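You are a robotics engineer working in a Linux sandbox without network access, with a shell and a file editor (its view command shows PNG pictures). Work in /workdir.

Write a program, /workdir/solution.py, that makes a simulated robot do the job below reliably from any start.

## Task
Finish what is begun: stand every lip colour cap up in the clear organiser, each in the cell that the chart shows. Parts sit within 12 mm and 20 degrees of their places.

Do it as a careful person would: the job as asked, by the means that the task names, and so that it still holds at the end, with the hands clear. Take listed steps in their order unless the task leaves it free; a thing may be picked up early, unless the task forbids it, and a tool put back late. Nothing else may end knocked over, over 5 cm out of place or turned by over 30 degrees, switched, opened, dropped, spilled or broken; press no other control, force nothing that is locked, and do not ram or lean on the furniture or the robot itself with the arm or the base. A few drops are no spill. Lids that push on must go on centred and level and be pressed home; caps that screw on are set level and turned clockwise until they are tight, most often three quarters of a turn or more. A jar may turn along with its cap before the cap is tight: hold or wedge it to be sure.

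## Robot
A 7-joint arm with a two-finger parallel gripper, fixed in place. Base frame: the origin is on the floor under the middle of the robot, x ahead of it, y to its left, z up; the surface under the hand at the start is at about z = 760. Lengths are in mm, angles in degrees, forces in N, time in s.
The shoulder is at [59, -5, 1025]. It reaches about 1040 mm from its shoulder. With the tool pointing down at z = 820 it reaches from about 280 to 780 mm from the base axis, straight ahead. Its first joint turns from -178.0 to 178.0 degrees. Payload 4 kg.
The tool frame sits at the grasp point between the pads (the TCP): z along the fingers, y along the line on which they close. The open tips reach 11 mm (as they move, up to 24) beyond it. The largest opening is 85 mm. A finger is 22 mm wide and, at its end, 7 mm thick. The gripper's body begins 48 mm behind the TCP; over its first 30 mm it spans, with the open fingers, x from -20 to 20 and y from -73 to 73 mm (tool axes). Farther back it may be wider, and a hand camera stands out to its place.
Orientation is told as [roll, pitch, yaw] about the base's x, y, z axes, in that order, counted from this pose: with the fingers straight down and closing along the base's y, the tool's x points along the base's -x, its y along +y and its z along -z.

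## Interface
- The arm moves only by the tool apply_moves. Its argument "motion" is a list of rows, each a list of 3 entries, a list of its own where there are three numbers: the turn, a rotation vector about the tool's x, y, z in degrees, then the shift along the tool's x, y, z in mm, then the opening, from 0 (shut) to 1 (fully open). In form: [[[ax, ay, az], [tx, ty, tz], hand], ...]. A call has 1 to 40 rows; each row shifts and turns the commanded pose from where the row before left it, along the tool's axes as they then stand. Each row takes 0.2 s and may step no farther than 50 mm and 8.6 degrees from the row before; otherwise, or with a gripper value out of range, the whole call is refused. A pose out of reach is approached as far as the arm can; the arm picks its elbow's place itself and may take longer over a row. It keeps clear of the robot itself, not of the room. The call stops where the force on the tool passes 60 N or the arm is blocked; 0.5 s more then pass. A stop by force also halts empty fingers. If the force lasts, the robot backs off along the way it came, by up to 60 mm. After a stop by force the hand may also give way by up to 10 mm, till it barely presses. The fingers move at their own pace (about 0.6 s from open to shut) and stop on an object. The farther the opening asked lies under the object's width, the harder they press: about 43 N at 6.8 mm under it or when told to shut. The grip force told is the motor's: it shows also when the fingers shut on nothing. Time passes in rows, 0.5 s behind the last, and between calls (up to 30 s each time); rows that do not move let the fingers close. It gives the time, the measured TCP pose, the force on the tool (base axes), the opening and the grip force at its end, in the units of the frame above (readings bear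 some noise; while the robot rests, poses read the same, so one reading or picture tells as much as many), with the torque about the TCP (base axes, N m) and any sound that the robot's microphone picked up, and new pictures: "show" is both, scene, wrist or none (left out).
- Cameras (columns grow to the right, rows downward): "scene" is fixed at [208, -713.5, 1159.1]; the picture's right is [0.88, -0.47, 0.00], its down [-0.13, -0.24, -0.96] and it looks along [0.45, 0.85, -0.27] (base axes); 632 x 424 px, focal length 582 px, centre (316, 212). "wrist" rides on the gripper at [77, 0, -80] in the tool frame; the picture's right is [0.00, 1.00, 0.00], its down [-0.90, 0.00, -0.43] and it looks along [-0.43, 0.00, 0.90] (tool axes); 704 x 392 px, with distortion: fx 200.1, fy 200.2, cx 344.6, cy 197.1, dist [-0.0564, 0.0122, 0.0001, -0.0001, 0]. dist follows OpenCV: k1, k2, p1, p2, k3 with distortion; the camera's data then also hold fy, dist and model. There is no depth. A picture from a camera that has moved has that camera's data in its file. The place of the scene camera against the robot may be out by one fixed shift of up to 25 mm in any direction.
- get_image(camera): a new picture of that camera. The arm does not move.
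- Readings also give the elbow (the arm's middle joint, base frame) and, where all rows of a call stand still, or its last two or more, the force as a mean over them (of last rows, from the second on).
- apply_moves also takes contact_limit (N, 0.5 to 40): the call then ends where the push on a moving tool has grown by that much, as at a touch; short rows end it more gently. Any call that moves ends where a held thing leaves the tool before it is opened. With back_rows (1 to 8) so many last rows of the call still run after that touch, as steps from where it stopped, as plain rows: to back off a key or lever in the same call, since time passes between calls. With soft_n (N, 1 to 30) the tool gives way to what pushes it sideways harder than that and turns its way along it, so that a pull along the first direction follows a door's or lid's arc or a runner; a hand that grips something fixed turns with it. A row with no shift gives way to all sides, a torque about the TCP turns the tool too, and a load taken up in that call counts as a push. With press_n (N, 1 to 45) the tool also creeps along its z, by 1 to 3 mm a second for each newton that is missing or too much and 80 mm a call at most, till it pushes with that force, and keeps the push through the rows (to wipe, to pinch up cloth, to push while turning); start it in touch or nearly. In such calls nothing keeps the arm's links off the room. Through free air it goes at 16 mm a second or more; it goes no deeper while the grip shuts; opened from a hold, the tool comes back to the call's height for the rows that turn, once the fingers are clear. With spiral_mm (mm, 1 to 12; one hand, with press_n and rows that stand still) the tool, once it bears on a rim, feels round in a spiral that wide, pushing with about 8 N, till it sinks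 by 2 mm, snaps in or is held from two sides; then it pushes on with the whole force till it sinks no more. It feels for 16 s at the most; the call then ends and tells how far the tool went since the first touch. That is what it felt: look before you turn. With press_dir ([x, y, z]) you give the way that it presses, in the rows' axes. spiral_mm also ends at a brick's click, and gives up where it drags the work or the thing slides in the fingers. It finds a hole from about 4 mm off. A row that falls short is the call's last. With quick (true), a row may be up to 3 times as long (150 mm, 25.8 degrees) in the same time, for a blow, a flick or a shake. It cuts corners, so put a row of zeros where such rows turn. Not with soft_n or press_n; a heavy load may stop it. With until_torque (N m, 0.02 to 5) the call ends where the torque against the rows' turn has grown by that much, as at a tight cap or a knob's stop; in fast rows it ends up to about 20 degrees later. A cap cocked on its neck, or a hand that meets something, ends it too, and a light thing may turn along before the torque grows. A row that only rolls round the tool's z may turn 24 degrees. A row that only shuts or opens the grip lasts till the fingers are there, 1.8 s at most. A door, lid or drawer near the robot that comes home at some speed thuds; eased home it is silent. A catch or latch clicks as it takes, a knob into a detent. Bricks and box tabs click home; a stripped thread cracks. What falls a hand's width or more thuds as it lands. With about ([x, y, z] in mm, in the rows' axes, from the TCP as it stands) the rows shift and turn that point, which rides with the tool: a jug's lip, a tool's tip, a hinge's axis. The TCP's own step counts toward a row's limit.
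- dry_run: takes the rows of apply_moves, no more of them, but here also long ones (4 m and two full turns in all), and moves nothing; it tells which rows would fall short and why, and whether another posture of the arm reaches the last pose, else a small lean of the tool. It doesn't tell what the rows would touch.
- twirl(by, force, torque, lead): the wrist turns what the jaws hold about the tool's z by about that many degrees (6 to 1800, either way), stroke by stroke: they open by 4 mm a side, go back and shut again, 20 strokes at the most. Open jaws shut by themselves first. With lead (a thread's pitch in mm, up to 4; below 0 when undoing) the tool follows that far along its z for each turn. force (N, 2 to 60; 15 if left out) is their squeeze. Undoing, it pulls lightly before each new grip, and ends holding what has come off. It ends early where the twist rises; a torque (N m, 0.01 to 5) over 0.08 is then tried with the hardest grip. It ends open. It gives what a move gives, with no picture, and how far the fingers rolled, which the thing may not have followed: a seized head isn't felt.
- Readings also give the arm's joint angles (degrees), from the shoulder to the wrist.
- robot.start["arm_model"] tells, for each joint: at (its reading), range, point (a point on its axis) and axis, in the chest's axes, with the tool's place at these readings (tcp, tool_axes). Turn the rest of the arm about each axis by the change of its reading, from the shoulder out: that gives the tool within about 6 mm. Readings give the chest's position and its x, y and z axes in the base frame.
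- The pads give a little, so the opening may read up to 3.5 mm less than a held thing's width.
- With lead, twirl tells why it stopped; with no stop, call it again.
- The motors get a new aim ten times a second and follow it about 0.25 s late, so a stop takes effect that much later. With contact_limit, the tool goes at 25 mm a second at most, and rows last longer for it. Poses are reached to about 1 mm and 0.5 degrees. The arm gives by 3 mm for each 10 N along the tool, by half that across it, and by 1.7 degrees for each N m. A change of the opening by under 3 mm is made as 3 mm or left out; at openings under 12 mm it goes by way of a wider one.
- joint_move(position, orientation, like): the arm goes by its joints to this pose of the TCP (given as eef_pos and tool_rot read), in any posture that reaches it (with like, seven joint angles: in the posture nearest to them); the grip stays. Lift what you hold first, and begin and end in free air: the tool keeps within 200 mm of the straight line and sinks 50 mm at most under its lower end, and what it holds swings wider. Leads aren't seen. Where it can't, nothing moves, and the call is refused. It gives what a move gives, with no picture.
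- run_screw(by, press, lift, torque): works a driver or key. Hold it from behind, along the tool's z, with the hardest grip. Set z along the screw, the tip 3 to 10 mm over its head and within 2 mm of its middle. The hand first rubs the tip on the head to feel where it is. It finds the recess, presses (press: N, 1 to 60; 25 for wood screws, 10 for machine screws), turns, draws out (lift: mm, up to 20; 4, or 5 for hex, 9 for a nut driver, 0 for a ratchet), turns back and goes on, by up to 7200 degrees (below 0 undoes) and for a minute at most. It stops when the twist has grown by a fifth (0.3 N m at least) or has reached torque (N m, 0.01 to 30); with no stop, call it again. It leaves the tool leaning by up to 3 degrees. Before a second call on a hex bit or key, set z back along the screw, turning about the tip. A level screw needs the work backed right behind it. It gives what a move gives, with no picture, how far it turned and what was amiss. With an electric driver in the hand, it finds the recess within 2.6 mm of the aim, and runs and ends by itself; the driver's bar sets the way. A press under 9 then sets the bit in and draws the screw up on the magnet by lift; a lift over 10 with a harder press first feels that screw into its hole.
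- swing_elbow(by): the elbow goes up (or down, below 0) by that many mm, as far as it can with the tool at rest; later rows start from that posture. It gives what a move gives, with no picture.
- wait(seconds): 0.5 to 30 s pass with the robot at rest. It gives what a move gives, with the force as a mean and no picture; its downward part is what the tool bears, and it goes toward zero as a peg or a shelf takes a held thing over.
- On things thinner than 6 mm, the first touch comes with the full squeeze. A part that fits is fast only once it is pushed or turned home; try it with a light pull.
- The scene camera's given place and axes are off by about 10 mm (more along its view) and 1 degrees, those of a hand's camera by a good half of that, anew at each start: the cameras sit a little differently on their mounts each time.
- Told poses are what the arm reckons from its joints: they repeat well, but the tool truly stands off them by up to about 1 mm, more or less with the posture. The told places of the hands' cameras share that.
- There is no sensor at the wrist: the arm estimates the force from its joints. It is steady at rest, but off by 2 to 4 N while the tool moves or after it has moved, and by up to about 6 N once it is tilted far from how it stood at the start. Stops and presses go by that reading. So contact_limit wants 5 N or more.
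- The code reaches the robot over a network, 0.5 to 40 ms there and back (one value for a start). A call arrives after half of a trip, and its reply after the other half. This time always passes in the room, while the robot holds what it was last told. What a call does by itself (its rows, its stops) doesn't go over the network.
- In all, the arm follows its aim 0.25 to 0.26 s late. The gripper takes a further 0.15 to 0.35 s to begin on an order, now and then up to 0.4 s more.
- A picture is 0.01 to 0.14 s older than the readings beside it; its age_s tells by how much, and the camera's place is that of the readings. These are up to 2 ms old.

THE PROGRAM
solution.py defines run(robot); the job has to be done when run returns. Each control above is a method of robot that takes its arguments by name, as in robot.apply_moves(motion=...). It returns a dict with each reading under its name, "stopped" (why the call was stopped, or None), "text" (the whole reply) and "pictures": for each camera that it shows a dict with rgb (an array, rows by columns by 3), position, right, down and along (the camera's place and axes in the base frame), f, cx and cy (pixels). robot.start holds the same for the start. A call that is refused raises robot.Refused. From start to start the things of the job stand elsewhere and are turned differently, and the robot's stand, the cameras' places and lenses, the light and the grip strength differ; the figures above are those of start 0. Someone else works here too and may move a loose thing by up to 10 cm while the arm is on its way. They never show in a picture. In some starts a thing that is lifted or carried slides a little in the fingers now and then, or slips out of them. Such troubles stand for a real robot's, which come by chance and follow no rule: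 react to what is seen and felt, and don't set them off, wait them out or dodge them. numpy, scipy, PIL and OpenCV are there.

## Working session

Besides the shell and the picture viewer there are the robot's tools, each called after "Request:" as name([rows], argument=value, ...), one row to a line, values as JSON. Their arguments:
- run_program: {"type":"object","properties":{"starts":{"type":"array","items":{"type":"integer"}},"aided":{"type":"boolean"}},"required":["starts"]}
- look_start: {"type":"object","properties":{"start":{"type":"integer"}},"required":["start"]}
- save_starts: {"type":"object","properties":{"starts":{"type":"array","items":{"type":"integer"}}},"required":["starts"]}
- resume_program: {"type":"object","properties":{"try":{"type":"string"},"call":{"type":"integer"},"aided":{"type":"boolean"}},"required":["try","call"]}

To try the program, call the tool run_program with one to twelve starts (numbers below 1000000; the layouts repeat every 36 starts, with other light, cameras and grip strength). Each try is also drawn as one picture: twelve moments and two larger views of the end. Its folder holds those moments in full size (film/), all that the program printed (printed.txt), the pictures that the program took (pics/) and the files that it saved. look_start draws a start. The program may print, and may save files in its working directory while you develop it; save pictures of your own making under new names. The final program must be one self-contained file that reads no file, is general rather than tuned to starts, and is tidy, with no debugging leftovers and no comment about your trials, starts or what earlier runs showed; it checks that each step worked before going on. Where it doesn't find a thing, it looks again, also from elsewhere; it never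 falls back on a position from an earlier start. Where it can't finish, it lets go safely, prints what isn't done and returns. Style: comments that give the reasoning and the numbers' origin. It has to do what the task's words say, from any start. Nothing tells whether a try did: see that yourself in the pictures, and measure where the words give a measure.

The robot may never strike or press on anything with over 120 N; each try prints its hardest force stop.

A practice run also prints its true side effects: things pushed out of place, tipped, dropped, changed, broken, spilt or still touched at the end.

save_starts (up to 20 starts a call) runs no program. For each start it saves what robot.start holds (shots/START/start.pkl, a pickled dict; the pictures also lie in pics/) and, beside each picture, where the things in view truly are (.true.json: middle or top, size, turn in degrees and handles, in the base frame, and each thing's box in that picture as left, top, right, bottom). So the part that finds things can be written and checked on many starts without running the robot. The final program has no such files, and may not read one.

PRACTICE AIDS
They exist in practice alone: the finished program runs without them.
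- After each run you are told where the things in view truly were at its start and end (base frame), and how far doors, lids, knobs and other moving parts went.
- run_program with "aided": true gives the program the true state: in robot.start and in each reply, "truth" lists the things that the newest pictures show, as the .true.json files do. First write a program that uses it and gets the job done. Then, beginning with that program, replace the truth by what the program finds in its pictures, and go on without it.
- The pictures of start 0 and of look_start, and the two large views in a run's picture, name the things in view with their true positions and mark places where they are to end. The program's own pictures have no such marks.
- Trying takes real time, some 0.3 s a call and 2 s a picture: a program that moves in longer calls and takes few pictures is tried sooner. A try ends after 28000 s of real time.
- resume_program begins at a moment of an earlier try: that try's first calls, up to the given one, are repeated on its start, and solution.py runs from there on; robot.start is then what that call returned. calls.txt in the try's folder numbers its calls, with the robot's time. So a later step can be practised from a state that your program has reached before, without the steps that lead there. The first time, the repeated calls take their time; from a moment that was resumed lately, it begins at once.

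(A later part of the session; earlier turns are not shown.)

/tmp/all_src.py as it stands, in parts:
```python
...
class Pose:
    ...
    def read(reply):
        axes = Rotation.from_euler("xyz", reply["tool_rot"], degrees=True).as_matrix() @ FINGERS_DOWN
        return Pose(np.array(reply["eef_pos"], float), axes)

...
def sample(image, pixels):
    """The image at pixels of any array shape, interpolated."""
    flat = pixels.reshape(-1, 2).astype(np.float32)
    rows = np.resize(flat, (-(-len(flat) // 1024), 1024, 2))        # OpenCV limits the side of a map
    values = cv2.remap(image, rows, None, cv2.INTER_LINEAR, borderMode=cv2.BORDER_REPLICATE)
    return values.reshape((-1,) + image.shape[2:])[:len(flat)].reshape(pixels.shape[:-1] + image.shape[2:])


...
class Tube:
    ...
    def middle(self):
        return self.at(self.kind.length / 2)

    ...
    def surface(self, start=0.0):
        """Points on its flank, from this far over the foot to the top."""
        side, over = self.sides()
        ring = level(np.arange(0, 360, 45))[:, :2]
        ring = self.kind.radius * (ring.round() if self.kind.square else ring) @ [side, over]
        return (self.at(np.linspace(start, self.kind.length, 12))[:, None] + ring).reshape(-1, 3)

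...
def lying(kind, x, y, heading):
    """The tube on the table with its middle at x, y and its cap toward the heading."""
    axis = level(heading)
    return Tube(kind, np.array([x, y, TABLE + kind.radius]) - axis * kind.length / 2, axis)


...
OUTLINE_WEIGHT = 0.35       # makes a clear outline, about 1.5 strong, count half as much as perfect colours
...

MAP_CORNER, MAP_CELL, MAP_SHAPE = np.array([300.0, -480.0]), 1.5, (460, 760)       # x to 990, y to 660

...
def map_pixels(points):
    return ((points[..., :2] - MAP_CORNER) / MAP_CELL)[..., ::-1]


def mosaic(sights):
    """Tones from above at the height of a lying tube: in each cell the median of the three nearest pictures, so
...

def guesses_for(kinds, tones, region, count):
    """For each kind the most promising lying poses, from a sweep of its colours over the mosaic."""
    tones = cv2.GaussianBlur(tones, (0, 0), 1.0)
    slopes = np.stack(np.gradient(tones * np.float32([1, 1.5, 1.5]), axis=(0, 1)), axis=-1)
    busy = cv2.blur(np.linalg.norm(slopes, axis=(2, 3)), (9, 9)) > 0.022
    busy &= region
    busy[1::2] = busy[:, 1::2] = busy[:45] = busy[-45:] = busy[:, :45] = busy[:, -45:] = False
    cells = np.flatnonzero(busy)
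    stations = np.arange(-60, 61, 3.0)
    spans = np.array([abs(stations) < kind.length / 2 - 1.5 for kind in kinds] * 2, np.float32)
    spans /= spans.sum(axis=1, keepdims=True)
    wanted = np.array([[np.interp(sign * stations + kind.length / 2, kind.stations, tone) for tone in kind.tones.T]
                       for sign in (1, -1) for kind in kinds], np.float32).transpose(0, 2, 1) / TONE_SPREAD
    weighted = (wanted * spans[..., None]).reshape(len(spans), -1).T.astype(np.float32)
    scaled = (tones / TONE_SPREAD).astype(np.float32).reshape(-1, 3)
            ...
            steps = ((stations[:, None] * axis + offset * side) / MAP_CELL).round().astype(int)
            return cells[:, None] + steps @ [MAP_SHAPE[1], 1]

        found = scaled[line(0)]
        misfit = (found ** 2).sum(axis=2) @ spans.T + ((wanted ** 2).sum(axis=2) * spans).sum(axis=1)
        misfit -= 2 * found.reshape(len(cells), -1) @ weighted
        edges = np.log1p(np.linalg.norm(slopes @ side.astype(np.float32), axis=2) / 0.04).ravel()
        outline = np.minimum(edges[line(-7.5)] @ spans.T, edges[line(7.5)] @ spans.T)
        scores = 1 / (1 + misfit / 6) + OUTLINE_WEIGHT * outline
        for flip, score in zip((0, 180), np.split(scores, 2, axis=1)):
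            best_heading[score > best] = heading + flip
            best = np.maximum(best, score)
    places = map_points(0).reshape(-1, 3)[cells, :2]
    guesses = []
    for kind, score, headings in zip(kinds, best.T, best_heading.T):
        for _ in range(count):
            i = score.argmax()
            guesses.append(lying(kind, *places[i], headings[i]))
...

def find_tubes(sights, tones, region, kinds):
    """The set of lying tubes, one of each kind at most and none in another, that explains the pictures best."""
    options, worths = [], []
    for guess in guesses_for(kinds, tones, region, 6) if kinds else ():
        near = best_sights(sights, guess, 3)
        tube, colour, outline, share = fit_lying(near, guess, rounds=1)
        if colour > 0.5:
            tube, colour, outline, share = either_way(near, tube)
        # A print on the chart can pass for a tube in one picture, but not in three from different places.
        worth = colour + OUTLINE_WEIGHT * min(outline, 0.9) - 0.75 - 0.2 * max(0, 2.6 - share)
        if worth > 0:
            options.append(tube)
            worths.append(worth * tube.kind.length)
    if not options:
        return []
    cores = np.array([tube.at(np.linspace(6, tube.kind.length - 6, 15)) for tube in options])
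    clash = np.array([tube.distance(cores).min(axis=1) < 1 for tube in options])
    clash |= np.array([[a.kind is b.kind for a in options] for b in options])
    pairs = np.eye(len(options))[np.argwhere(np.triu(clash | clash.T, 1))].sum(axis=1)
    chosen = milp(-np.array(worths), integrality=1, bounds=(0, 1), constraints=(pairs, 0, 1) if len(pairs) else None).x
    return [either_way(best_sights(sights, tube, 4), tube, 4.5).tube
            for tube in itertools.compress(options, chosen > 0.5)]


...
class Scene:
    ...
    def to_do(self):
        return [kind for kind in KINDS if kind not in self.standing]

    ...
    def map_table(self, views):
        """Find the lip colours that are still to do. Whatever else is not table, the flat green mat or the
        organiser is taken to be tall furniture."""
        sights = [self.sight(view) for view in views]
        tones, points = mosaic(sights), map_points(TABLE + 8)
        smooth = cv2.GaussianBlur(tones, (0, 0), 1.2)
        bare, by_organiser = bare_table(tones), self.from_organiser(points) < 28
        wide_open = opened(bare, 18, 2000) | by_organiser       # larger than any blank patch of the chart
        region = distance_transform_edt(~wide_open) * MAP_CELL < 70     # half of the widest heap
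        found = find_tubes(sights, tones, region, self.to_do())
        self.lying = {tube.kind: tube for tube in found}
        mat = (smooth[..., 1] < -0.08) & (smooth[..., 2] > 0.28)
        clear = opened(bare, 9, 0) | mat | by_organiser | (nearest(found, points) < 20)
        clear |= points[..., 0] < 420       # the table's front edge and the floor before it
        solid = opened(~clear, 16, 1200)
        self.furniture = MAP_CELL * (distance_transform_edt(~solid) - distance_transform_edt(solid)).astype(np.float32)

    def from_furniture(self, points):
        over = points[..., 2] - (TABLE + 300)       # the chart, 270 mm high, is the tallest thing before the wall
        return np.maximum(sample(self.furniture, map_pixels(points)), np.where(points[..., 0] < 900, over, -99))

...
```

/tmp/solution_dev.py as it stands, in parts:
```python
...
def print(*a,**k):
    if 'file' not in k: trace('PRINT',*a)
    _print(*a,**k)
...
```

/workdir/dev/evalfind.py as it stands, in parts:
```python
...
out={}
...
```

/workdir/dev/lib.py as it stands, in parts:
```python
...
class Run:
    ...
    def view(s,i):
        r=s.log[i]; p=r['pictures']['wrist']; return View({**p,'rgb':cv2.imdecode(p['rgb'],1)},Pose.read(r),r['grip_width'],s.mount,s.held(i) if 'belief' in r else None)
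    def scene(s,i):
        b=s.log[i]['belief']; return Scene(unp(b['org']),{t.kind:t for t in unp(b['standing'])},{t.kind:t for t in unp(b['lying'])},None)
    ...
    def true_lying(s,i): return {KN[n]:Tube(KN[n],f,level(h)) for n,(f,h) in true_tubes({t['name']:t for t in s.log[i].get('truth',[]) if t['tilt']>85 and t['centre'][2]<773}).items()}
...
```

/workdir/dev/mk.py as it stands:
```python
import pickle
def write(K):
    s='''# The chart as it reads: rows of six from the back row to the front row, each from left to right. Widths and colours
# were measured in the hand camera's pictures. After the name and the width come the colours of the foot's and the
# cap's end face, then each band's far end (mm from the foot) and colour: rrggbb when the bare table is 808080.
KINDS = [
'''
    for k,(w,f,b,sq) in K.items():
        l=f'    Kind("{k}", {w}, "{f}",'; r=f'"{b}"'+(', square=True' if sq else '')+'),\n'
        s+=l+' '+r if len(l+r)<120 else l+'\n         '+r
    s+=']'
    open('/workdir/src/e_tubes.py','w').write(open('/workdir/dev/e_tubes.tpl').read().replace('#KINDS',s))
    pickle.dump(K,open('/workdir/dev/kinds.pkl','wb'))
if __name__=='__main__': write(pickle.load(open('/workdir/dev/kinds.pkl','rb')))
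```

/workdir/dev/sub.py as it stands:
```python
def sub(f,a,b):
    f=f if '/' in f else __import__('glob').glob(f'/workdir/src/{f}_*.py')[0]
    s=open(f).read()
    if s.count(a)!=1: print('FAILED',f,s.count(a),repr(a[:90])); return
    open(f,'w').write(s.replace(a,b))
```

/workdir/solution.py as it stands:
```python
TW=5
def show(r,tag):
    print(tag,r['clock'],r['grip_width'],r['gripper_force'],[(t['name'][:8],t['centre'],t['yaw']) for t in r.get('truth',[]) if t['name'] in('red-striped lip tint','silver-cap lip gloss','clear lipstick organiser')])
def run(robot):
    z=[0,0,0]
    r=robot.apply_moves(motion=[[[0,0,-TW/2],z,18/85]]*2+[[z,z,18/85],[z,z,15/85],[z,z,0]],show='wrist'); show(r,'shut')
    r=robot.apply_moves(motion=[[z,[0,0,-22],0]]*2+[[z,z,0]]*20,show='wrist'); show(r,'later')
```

View /tmp/a.png

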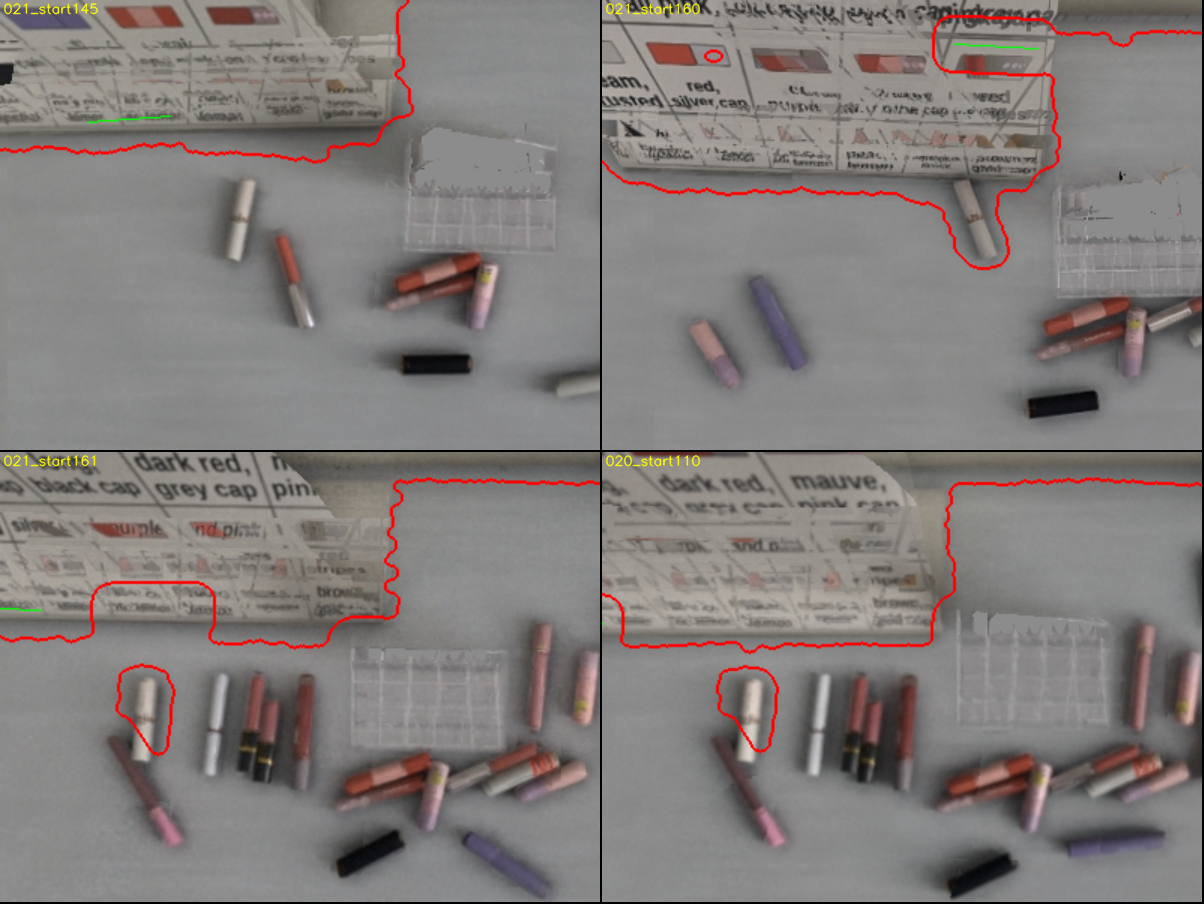

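```bash
cd /workdir && cp -r src /tmp/src_021 && cp dev/e_tubes.tpl /tmp/e_021.tpl && cat > /tmp/e.py <<'EOF'
exec(open('/workdir/dev/sub.py').read())
T='/workdir/dev/e_tubes.tpl'
# ---- map reaches the table's front edge; prior against furniture
sub(T,'''np.array([300.0, -480.0]), 1.5, (460, 760)       # x to 990, y to 660''','''np.array([156.0, -480.0]), 1.5, (556, 760)       # x to 990, y to 660''')
sub(T,'''def guesses_for(kinds, tones, region, count):
    """For each kind the most promising lying poses, from a sweep of its colours over the mosaic."""''','''def handicaps(open_table):
    """Map of what a lying tube's score loses for its place. The chart's prints and the table's edge can look like
    tubes, so whatever is not table and is larger than any heap (160 by 200 mm) is doubtful up to 10 mm outside it."""
    size = round(160 / MAP_CELL), round(200 / MAP_CELL)
    padded = np.pad(~open_table, 100, constant_values=True).astype(np.uint8)
    large = cv2.morphologyEx(padded, cv2.MORPH_OPEN, np.ones(size, np.uint8))[100:-100, 100:-100]
    doubtful = distance_transform_edt(large == 0) * MAP_CELL < 10
    void = distance_transform_edt(~open_table) * MAP_CELL > 70      # half of the widest heap
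    return np.where(void, 1, 0.25 * doubtful).astype(np.float32)


def guesses_for(kinds, tones, handicap, count):
    """For each kind the most promising lying poses, from a sweep of its colours over the mosaic."""''')
sub(T,'''    busy &= region
''','''    busy &= handicap < 1
''')
sub(T,'''        scores = 1 / (1 + misfit / 6) + OUTLINE_WEIGHT * outline
''','''        scores = 1 / (1 + misfit / 6) + OUTLINE_WEIGHT * outline - handicap.ravel()[cells, None]
''')
sub(T,'def find_tubes(sights, tones, region, kinds):','def find_tubes(sights, tones, handicap, kinds):')
sub(T,'guesses_for(kinds, tones, region, 6)','guesses_for(kinds, tones, handicap, 6)')
sub(T,'''        if worth > 0:
''','''        worth -= sample(handicap, map_pixels(tube.surface())).mean()
        if worth > 0:
''')
sub('g','''        region = distance_transform_edt(~wide_open) * MAP_CELL < 70     # half of the widest heap
        found = find_tubes(sights, tones, region, self.to_do())
        self.lying = {tube.kind: tube for tube in found}
        mat = (smooth[..., 1] < -0.08) & (smooth[..., 2] > 0.28)
''','''        mat = (smooth[..., 1] < -0.08) & (smooth[..., 2] > 0.28)
        found = find_tubes(sights, tones, handicaps(wide_open), self.to_do())
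        self.lying = {tube.kind: tube for tube in found}
''')
EOF
python /tmp/e.py && python dev/mk.py && cat dev/evalfind.py; cat > dev/evalsurvey.py <<'EOF'
# every survey of the logged runs: compare found tubes with the truth
exec(open('/workdir/dev/lib.py').read())
runs=sorted(glob.glob('/workdir/runs/'+sys.argv[2]))[int(sys.argv[1])::2]; n=bad=0
for d in runs:
    try: R=Run(d)
    except Exception: continue
    ends=[i for i,nm,a,r in R.ev if nm=='Job.survey' and 'belief' in R.log[min(i+1,len(R.log)-1)]][:int(sys.argv[3])]
    for i in ends:
        idx=[p for p in R.pics if p<=i]; idx=[p for p in idx[-10:] if R.log[p].get('belief',{'ctx':['Job.survey']})['ctx'][-1:]==['Job.survey'] and i-p<20]
        V=[R.view(j) for j in idx]; S=R.scene(i+1); T={}
        for j in idx: T.update(R.true_lying(j))
        t0=time.time(); S.map_table(V); out=[]
        for k in S.to_do():
            f=S.lying.get(k); n+=1
            if f is None: out.append(k.name+' MISSING')
            elif k in T and (math.dist(f.middle,T[k].middle)>8 or f.axis@T[k].axis<.97): out.append('%s %s vs %s %.1f'%(k.name,f.middle[:2].round(),T[k].middle[:2].round(),f.axis@T[k].axis))
            elif S.from_furniture(f.middle)<10: out.append(k.name+' in furniture %s'%f.middle[:2].round())
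        bad+=len(out)
        if out: print(d[-12:],i,'%.0fs'%(time.time()-t0),out,flush=True)
print(n,bad)
EOF
export OMP_NUM_THREADS=1; (timeout 570 python dev/evalsurvey.py 0 '021_*' 7 > /tmp/o1 2>&1 & timeout 570 python dev/evalsurvey.py 1 '021_*' 7 > /tmp/o2 2>&1; wait); cat /tmp/o1 /tmp/o2
```

```text
exec(open('/workdir/dev/lib.py').read())
out={}
for d in (OLD+SURVEYS)[int(sys.argv[1])::int(sys.argv[2])]:
    V,m,L=load(d); T=true_tubes(truth(d)); sights=[(v,v.open_sky) for v in V]; t0=time.time()
    S=Scene(fit_organiser(sights,guess_organiser(sights),[Scene.upright(k) for k in BEGUN])[0],{k:Scene.upright(k) for k in BEGUN},{},None)
    sights=[S.sight(v) for v in V]; tones=mosaic(sights); want=[k for k in KINDS if k not in BEGUN]
    S.map_table(V); F=list(S.lying.values()); msg=''; E=[]; lo=(9,'');mg=(9,'')
    for t in F:
        near=best_sights(sights,t,3); c,o,s=[x[0] for x in rate(near,t.kind,t.foot[None],t.axis[None])]; lo=min(lo,(round(float(c),2),t.kind.name))
        r=fit_lying(near,Tube(t.kind,t.top,-t.axis)); mg=min(mg,(round(float(c+.35*o-r[1]-.35*r[2]),3),t.kind.name))
        if t.kind.name in T:
            f,h=T[t.kind.name]; mid=f+level(h)*t.kind.length/2; e=[(t.middle-mid)@level(h),(t.middle-mid)@level(h+90),wrap(bearing(t.axis)-h)]
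            if np.abs(e).max()>3: msg+=f' {t.kind.name} {np.array(e)}'
            else: E.append(e)
    print(d[14:],len(F),'%.1fs'%(time.time()-t0),np.sqrt(np.mean(np.square(E),0)),lo,mg,[k.name for k in want if k not in S.lying],msg,flush=True)
    out[d]=dict(tubes=[(t.kind.name,t.foot,t.axis) for t in F],org=(S.organiser.at,S.organiser.axes),furn=S.furniture,tones=tones.astype(np.float16),start={k:L[0][k] for k in('arm_model','chest position')})
pickle.dump(out,open(f'/workdir/dev/found{sys.argv[1]}.pkl','wb'))
021_start145 308 7s ['all purple [ 616. -158.] vs [ 643. -163.] -1.0']
021_start145 334 6s ['all purple [ 616. -157.] vs [ 643. -163.] -1.0']
021_start145 398 5s ['all purple [ 616. -157.] vs [ 643. -163.] -1.0']
021_start159 145 9s ['slim white, crusted [680. 292.] vs [712. 276.] -1.0']
021_start165 145 8s ['slim white, crusted [667. 133.] vs [702. 129.] -1.0']
021_start169 122 11s ['cream, crusted [678. 318.] vs [709. 316.] -1.0']
021_start169 590 4s ['peach, lemon MISSING']
021_start169 608 3s ['peach, lemon MISSING']
500 8
021_start152 108 9s ['slim white, crusted [678. 334.] vs [714. 329.] -1.0', 'cream, crusted [676. 351.] vs [708. 347.] -1.0']
021_start152 142 9s ['slim white, crusted [680. 344.] vs [715. 340.] -1.0']
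021_start162 95 9s ['cream, crusted [723. 305.] vs [754. 296.] -1.0']
021_start162 161 9s ['cream, crusted [727. 313.] vs [757. 303.] -1.0']
021_start162 296 6s ['cream, crusted [726. 313.] vs [757. 303.] -1.0']
021_start166 87 9s ['cream, crusted [672. 156.] vs [704. 150.] -1.0']
021_start166 122 8s ['cream, crusted [672. 157.] vs [704. 150.] -1.0']
021_start166 288 6s ['cream, crusted [673. 157.] vs [704. 151.] -1.0', 'red stripes MISSING']
021_start166 299 7s ['cream, crusted [673. 158.] vs [704. 151.] -1.0', 'red stripes MISSING']
021_start166 317 7s ['cream, crusted [672. 157.] vs [704. 151.] -1.0', 'red stripes MISSING']
021_start166 328 7s ['cream, crusted [673. 157.] vs [704. 151.] -1.0', 'red stripes MISSING']
021_start168 125 9s ['slim white, crusted [674. 195.] vs [710. 192.] -1.0']
021_start168 254 8s ['lilac cap, no lemon [ 669. -262.] vs [ 655. -245.] -1.0']
021_start170 327 7s ['red stripes [ 558. -113.] vs [ 523. -136.] -1.0']
556 19
```

```bash
cd /workdir; ls src dev; wc -l src/*.py; cat dev/sub.py; cat dev/build.py
```

```text
dev:
ba.py
build.py
cache.py
calls.py
corr.pkl
droop.py
e_tubes.tpl
evalfind.py
evalsurvey.py
exp_base.py
fake.py
fing.pkl
fing.py
forces.py
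found0.pkl
found1.pkl
geo.py
gone.py
harness.py
jumps.py
kinds.pkl
learn.py
lib.py
mk.py
mounts.pkl
org.pkl
orgfit.py
picks.py
pr.sh
simjob.py
sub.py
survey_main.py
takes.py
th19.pkl
tr.sh
turned.py
upstats.py
ways.py

src:
a_head.py
b_geometry.py
c_hand.py
d_camera.py
e_tubes.py
f_organiser.py
g_scene.py
h_grips.py
i_ways.py
j_hand.py
k_job.py
   25 src/a_head.py
  143 src/b_geometry.py
   57 src/c_hand.py
  160 src/d_camera.py
  423 src/e_tubes.py
  111 src/f_organiser.py
  100 src/g_scene.py
  213 src/h_grips.py
   84 src/i_ways.py
  107 src/j_hand.py
  357 src/k_job.py
 1780 total
def sub(f,a,b):
    f=f if '/' in f else __import__('glob').glob(f'/workdir/src/{f}_*.py')[0]
    s=open(f).read()
    if s.count(a)!=1: print('FAILED',f,s.count(a),repr(a[:90])); return
    open(f,'w').write(s.replace(a,b))
import glob,sys
src='\n\n'.join(open(f).read() for f in sorted(glob.glob('/workdir/src/[a-z]_*.py')))
if len(sys.argv)>1 and sys.argv[1]=='final': open('/workdir/solution.py','w').write(src)
else:
    extra=open(sys.argv[1]).read() if len(sys.argv)>1 else ''
    open('/workdir/solution.py','w').write(src+'\n'+extra+"\nTRACED=[n for n in 'fit_lying fit_organiser carrying_grip standing_grip shoving_start free_spot seating turned_in_hand has_rival'.split() if n in globals()]\n"+open('/workdir/dev/harness.py').read())
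```

```bash
cd /workdir; cat src/k_job.py
```

```text
# ---------------------------------------------------------------- the job

# From these places (x, y at z = 975) the hand camera sees the whole work area at least three times.
SURVEY = np.array([(520, -190), (680, -190), (680, 0), (520, 0), (520, 190), (680, 190), (560, 380)])
OTHER_VIEWS = [(0, 0), (25, -70), (-20, 70)]        # shifts of all these places, for looking again
# Places in the organiser's frame, over its tallest tube, from which the camera looks into and between the rows.
CELL_VIEWS = np.array([(-40, 60, 220), (-60, 0, 220), (-40, -60, 220)])
REST = Pose(np.array([450.0, 0.0, 1060.0]), attitude(0))
MOST_MISHAPS = 45


def stands(match):
    """Whether a tube shows in the cell where it was sought; an empty cell or another tube rates lower."""
    return match.score > 0.78 and match.outline > 0.75 and match.share > 0.15


def stands_well(match):
    """The task allows 20 degrees, and the lean is measured to about 5."""
    return stands(match) and match.tube.lean < 15


def is_amiss(match):
    """Whether a tube is plainly gone from its cell, or askew in it. A weak match alone tells little: the tube may be
    half hidden, or a mirror like the square silver one."""
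    return match.share > 1 and (match.score < 0.6 or stands(match) and match.tube.lean > 18)


class Job:
    def __init__(self, robot):
        self.hand = Hand(robot)
        self.arm = self.hand.arm
        self.scene = None
        self.unsure = True      # the scene has to be surveyed before the next step
        self.located = False    # the last close look found the organiser
        self.done = set()       # the kinds that were seen standing in their cells
        self.failed = []        # poses of grips that did not work
        self.doubts = collections.Counter()
        self.mishaps = 0
        self.shifts = itertools.cycle(OTHER_VIEWS)

    def heeds(self, doubt, kind, most):
        """Whether to act on a doubt that a picture raises. Light or a tube's print can mislead a check in the same
        way again and again, so it is heeded only so often; touch and the opening still guard the next step."""
        self.doubts[doubt, kind] += 1
        return self.doubts[doubt, kind] <= most

    def survey(self):
        """Look over the whole table, with an empty hand, and map it anew."""
        hand = self.hand
        stops = [Pose(np.array([x, y, 975.0]), attitude(180, 20)) for x, y in SURVEY + next(self.shifts)]
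        if self.scene:
            hand.travel(self.scene, stops[0])
        else:       # the arm starts high over everything
            hand.swing(stops[0], self.arm.posture(stops[0], hand.joints)[0], longest=math.inf)
        views = []
        for stop in stops:
            hand.slide(85, stop, show="wrist")
            views.append(hand.view())
        if not self.scene:
            if not (mount := calibrate_mount(views)):
                raise Mishap("the hand camera does not show the fingers clearly")
            hand.mount = mount
            for view in views:
                view.mount_at(mount)
        guess = guess_organiser([(view, view.open_sky) for view in views])
        scene = self.scene or Scene(guess, {kind: Scene.upright(kind) for kind in BEGUN}, {}, None)
        score, organiser = scene.locate(views, [scene.organiser] + beside(guess, (0, -CELL_PITCH, CELL_PITCH)))
        # Well filled, it hides its rims from these views and may rate higher a cell beside its place, up to 1.15.
        if score > (1.15 if self.located else 0.75):
            scene.organiser = organiser
        elif not self.located:
            raise Mishap("the organiser is not in sight")
        scene.map_table(views)
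        if not self.scene:      # the score has borne out the begun row
            self.done.update(BEGUN)
        self.scene, self.unsure = scene, False

    def inspect(self):
        """Look at the organiser from three sides, and return the views."""
        hand, scene, views = self.hand, self.scene, []
        for place in CELL_VIEWS:
            hand.travel(scene, Pose(scene.organiser.to_base(place), attitude(0, -25)), 85, show="wrist")
            views.append(hand.view())
        self.relocate(views)
        return views

    def relocate(self, views):
        """Update the organiser's pose from close views. There it rates 1.35 or more, but seldom a cell's width or
        half of it beside its true place."""
        scene = self.scene
        score, organiser = scene.locate(views, [scene.organiser])
        if score < 1.3:
            score, organiser = scene.locate(views, beside(scene.organiser, np.arange(-24, 25, 6)))
        self.located = score > (0.9 if organiser.near(scene.organiser, 3, 2) else 1.25)
        if not self.located:
            raise Mishap("the organiser is no longer where it was")
        scene.organiser = organiser

    def refit(self, view, tube):
        """Update the tube and its neighbours from a close view."""
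        scene, sights = self.scene, [self.scene.sight(view)]

        def find(tube, least_share):
            for reach in (3, 18):
                match = fit_lying(sights, tube, reach)
                if match.share < least_share:
                    return tube
                # A tube rates 0.85 or more, even one that has rolled onto its print.
                if match.score > 0.83 and match.colour > 0.48 and match.outline > 0.6:
                    return match.tube
            return None

        for other in list(scene.lying.values()):
            if other is not tube and tube.distance(other.surface()).min() < 20:
                scene.lying[other.kind] = find(other, 0.6) or other
        found = find(tube, 0.3)
        if not found and self.heeds("gone", tube.kind, 2):
            raise Mishap(f"{tube.kind.name} is no longer where it was")
        scene.lying[tube.kind] = found or tube
        return found or tube

    def aim(self, tube, grip, plan):
        """Look at the tube from over the grip and plan the grip afresh, until the plan holds. Returns the tube,
        the grip or None, and the last view."""
        hand, scene = self.hand, self.scene
        for _ in range(3):
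            above = grip.pose.moved(HOVER * UP)
            wide = next((width for width in (85, 50) if hand_room(scene, above, width) > 2 * AMPLE), grip.opening + 6)
            hand.travel(scene, above, wide, show="wrist")
            view = hand.view()
            tube = self.refit(view, tube)
            grip = plan(tube, grip)
            if grip is None or grip.pose.moved(HOVER * UP).near(above, 30, 26):
                break
        return tube, grip, view

    def take(self, tube, grip):
        """Grip the lying tube and lift it."""
        hand, scene, above = self.hand, self.scene, grip.pose.moved(HOVER * UP)
        hand.travel(scene, above, grip.opening, grip.pose.moved(26 * UP))
        hand.slide(grip.pose, step=4.5, contact_limit=10)
        if hand.pose.at[2] > grip.pose.at[2] + 3:
            # The finger tips have landed on tubes. Opened with a light push, they roll the neighbours apart.
            wide = next((width for width in grip.opening + np.array([32, 22, 12])
                         if hand_room(replace(scene, lying={}), hand.pose, width) > -math.inf), grip.opening)
            hand.slide(hand.pose.moved(-3 * UP), wide, above)
            trouble = f"{tube.kind.name} was hemmed in"
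        else:
            hand.slide(0)
            if abs(hand.opening - tube.kind.width) < 1.2:       # the opening reads true to 0.3 mm
                del scene.lying[tube.kind]
                hand.held, hand.origin = in_hand(tube, hand.pose), hand.pose
                hand.slide(above, step=25, show="wrist")
                return
            hand.slide(max(grip.opening, hand.opening + 4), above)
            trouble = f"the fingers did not shut on {tube.kind.name}"
        self.failed.append(grip.pose)
        raise Mishap(trouble)

    def shove(self, tube):
        """Push the lying tube out lengthwise; where it ends up has to be seen."""
        hand, scene = self.hand, self.scene

        def plan(tube, _=None):
            if start := shoving_start(scene, self.arm, tube):
                return start
            raise Mishap(f"{tube.kind.name} is out of reach")

        tube, start, _ = self.aim(tube, plan(tube), plan)
        way = tube.axis * np.sign((tube.middle - start.pose.at) @ tube.axis)
        hand.travel(scene, start.pose.moved(HOVER * UP), 0, start.pose.moved(26 * UP))
        self.unsure = True
        hand.slide(start.pose, start.pose.moved(SHOVE * way), step=4.5, contact_limit=8)
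        hand.slide(hand.pose.moved(HOVER * UP))

    def lay_down(self):
        """Lay the held tube on a free spot, or else back where it was taken."""
        hand, scene, held = self.hand, self.scene, self.hand.held
        for second_try in (False, True):
            spot = free_spot(scene, self.arm, held, hand.origin, self.failed) or hand.origin
            hand.travel(scene, spot.moved(HOVER * UP), spot.moved(22 * UP))
            hand.slide(spot, step=4, contact_limit=10)
            tube = held.seen_from(hand.pose)
            scene.lying[held.kind] = lying(held.kind, *tube.middle[:2], bearing(tube.axis))
            if hand.pose.at[2] < spot.at[2] + 6:
                break
            # Either something lies there, or, if it happens again, the tube hangs low in the fingers.
            self.unsure = True
        hand.held = None
        hand.slide(held.kind.width + 10, spot.moved(HOVER * UP))

    def has_turned(self, where, most):
        """Whether the last picture shows that the tube has turned in the fingers since it was taken."""
        turned = turned_in_hand(self.hand.view())
        if turned and self.heeds(f"turned {where}", turned.kind, most):
            self.hand.held = turned
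            return True
        return False

    def insert(self):
        """Stand the held tube in its cell. It stays in the hand if it has turned there or does not go in."""
        hand, scene, held = self.hand, self.scene, self.hand.held
        kind, depth = held.kind, cell_depth(cell_of(held.kind)[0])
        if self.has_turned("over the table", 1) or not (seat := seating(scene, held)):
            return
        lift, shift = seat
        hand.travel(scene, placing_pose(scene, held, depth + 22), show="wrist")
        self.relocate([hand.view()])
        try:
            for nudge in ((0, 0), (1.5, 0), (-1.5, 0), (0, 1.5), (0, -1.5)):
                if self.has_turned("over its cell", 3):
                    return
                pose = placing_pose(scene, held, 0, shift).moved(scene.organiser.axes[:, :2] @ nudge)
                hand.slide(pose.moved((depth + 15) * UP), pose.moved(lift * UP), step=3, contact_limit=6)
                if hand.pose.at[2] - pose.at[2] < depth - 6:        # past the lowest rim
                    hand.held = None
                    break
                hand.slide(pose.moved((depth + 22) * UP), show="wrist")
        finally:
            if not hand.held:       # also if it has slipped out, so close over the cell
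                scene.standing[kind] = Tube(kind, cell_floor(*cell_of(kind)) + [0, shift, 0], UP)
        if not hand.held:
            hand.slide(kind.width + 3.5, hand.pose.moved(35 * UP), show="wrist")
            match = scene.find_upright([hand.view()], kind, cell_of(kind))
            if stands_well(match) or match.share < 0.5:     # behind a filled row, having felt it go in has to do
                self.done.add(kind)

    def take_out(self, kind, depth):
        """Draw a tube that stands askew or in another's cell out along its axis, if the fingers get at it."""
        hand, scene, tube = self.hand, self.scene.without(kind), self.scene.standing[kind]
        on_table = lying(kind, *scene.organiser.at[:2], 180)
        level_grip = slanting_pose(on_table, slant_for(scene, self.arm, kind), grip_depth(scene, kind))
        held = in_hand(on_table, level_grip)
        spot, pose = free_spot(scene, self.arm, held, level_grip), holding_pose(scene, held, tube)
        along, opening = scene.organiser.axes @ tube.axis, kind.width + 7
        if not spot or nearest(scene.standing_tubes(), pose.to_base(hand_points(opening))).min() < -2:
            raise Mishap(f"{kind.name} stands wrongly, out of the fingers' reach")
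        hand.travel(self.scene, pose.moved(45 * along), opening)
        hand.slide(pose, step=4, contact_limit=8)
        if hand.pose.near(pose, 4, 5):
            hand.slide(0)
            if abs(hand.opening - kind.width) < 1.2:
                del self.scene.standing[kind]
                hand.held, hand.origin = held, spot
                hand.slide(pose.moved((depth + 22) * along), step=15)
                return
        hand.slide(opening, pose.moved(45 * along))
        raise Mishap(f"the fingers did not shut on {kind.name}")

    def search_cells(self, kind):
        """Look in the organiser for a tube that is neither known to stand well nor seen on the table."""
        scene, views = self.scene, self.inspect()
        match, cell = scene.find_upright(views, kind, cell_of(kind)), cell_of(kind)
        if not stands(match):
            match, cell = max(((scene.find_upright(views, kind, cell), cell)
                               for cell in map(cell_of, scene.without(kind).to_do())),
                              key=lambda option: stands(option[0]) * option[0].score)
        if not stands(match):
            scene.standing.pop(kind, None)
            raise Mishap(f"{kind.name} is not in sight")
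        scene.standing[kind] = match.tube.relative_to(scene.organiser)
        if cell == cell_of(kind) and stands_well(match):
            self.done.add(kind)
        else:
            self.take_out(kind, cell_depth(cell[0]))

    def advance(self, kind):
        """One pick toward standing this kind in its cell: of the tube itself, or of one that hems it in."""
        scene, arm = self.scene, self.arm
        tube, slant, depth = scene.lying[kind], slant_for(scene, arm, kind), grip_depth(scene, kind)

        def slanting(tube, _=None):
            grip = standing_grip(scene, arm, tube, slant, depth)
            if grip and grip.room > 2 and not any(grip.pose.near(pose, 12, 16) for pose in self.failed):
                return grip
            return None

        def carrying(tube, planned=None):
            biases = [(pose, 2.5) for pose in self.failed] + ([(planned.pose, -0.7)] if planned else [])
            return carrying_grip(scene, arm, tube, biases)

        def gap(other):
            return tube.distance(other.surface()).min()

        if grip := slanting(tube):
            tube, grip, view = self.aim(tube, grip, slanting)
            if grip and has_rival([scene.sight(view)], tube, scene.to_do()) and self.heeds("mistaken", kind, 2):
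                self.failed.append(grip.pose)       # so it is first moved to where it can be seen on its own
                raise Mishap(f"{kind.name} looks like another from close by")
            if grip:
                self.take(tube, grip)
                self.insert()
            return
        options = [(grip.cost, grip, tube)] if (grip := carrying(tube)) else []
        if not grip or grip.cost > 3.5:
            options += [(max(grip.cost, 2.5) + 1 + gap(other) / 10, grip, other) for other in scene.lying.values()
                        if other is not tube and gap(other) < 25 and (grip := carrying(other))]
        if not options:
            self.shove(tube)
            return
        _, grip, tube = min(options, key=lambda option: option[0])
        tube, grip, _ = self.aim(tube, grip, carrying)
        if grip:
            self.take(tube, grip)

    def attempt(self, step, *arguments):
        """Do one step, with an empty hand and a true map to begin with."""
        try:
            if self.hand.held:
                self.lay_down()
            if self.unsure:
                self.survey()
            step(*arguments)
        except Mishap as mishap:
            print(f"Looking again: {mishap}.")
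            self.unsure = True
            self.mishaps += 1

    def stand_up(self, kind):
        searches = []

        def step():
            if kind in self.scene.lying:
                self.advance(kind)
            elif kind not in self.done:
                searches.append(kind)
                self.search_cells(kind)

        for _ in range(14):
            if kind in self.done or len(searches) == len(OTHER_VIEWS) + 1 or self.mishaps >= MOST_MISHAPS:
                break
            self.attempt(step)
        if self.scene and kind not in self.scene.lying and not self.hand.held:
            self.scene.standing.setdefault(kind, Scene.upright(kind))       # it may be there unseen: keep clear

    def check_all(self):
        """Later work may have knocked a tube."""
        views = self.inspect()
        self.done -= {kind for kind in self.done if is_amiss(self.scene.find_upright(views, kind, cell_of(kind)))}

    def work(self):
        # Back rows first, so that the hand leans over empty cells; short before long, so that it clears neighbours.
        order = sorted(KINDS, key=lambda kind: (-cell_of(kind)[0], kind.length))
        for _ in range(2):
            for kind in order:
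                self.stand_up(kind)
            self.attempt(self.check_all)
            if len(self.done) == len(KINDS):
                break
        self.unsure = not self.scene
        self.attempt(lambda: self.hand.travel(self.scene, REST))
        left = [kind.name for kind in KINDS if kind not in self.done]
        print("Not seen standing in its cell: " + "; ".join(left) if left else "All lip colours stand in their cells.")


def run(robot):
    Job(robot).work()
```

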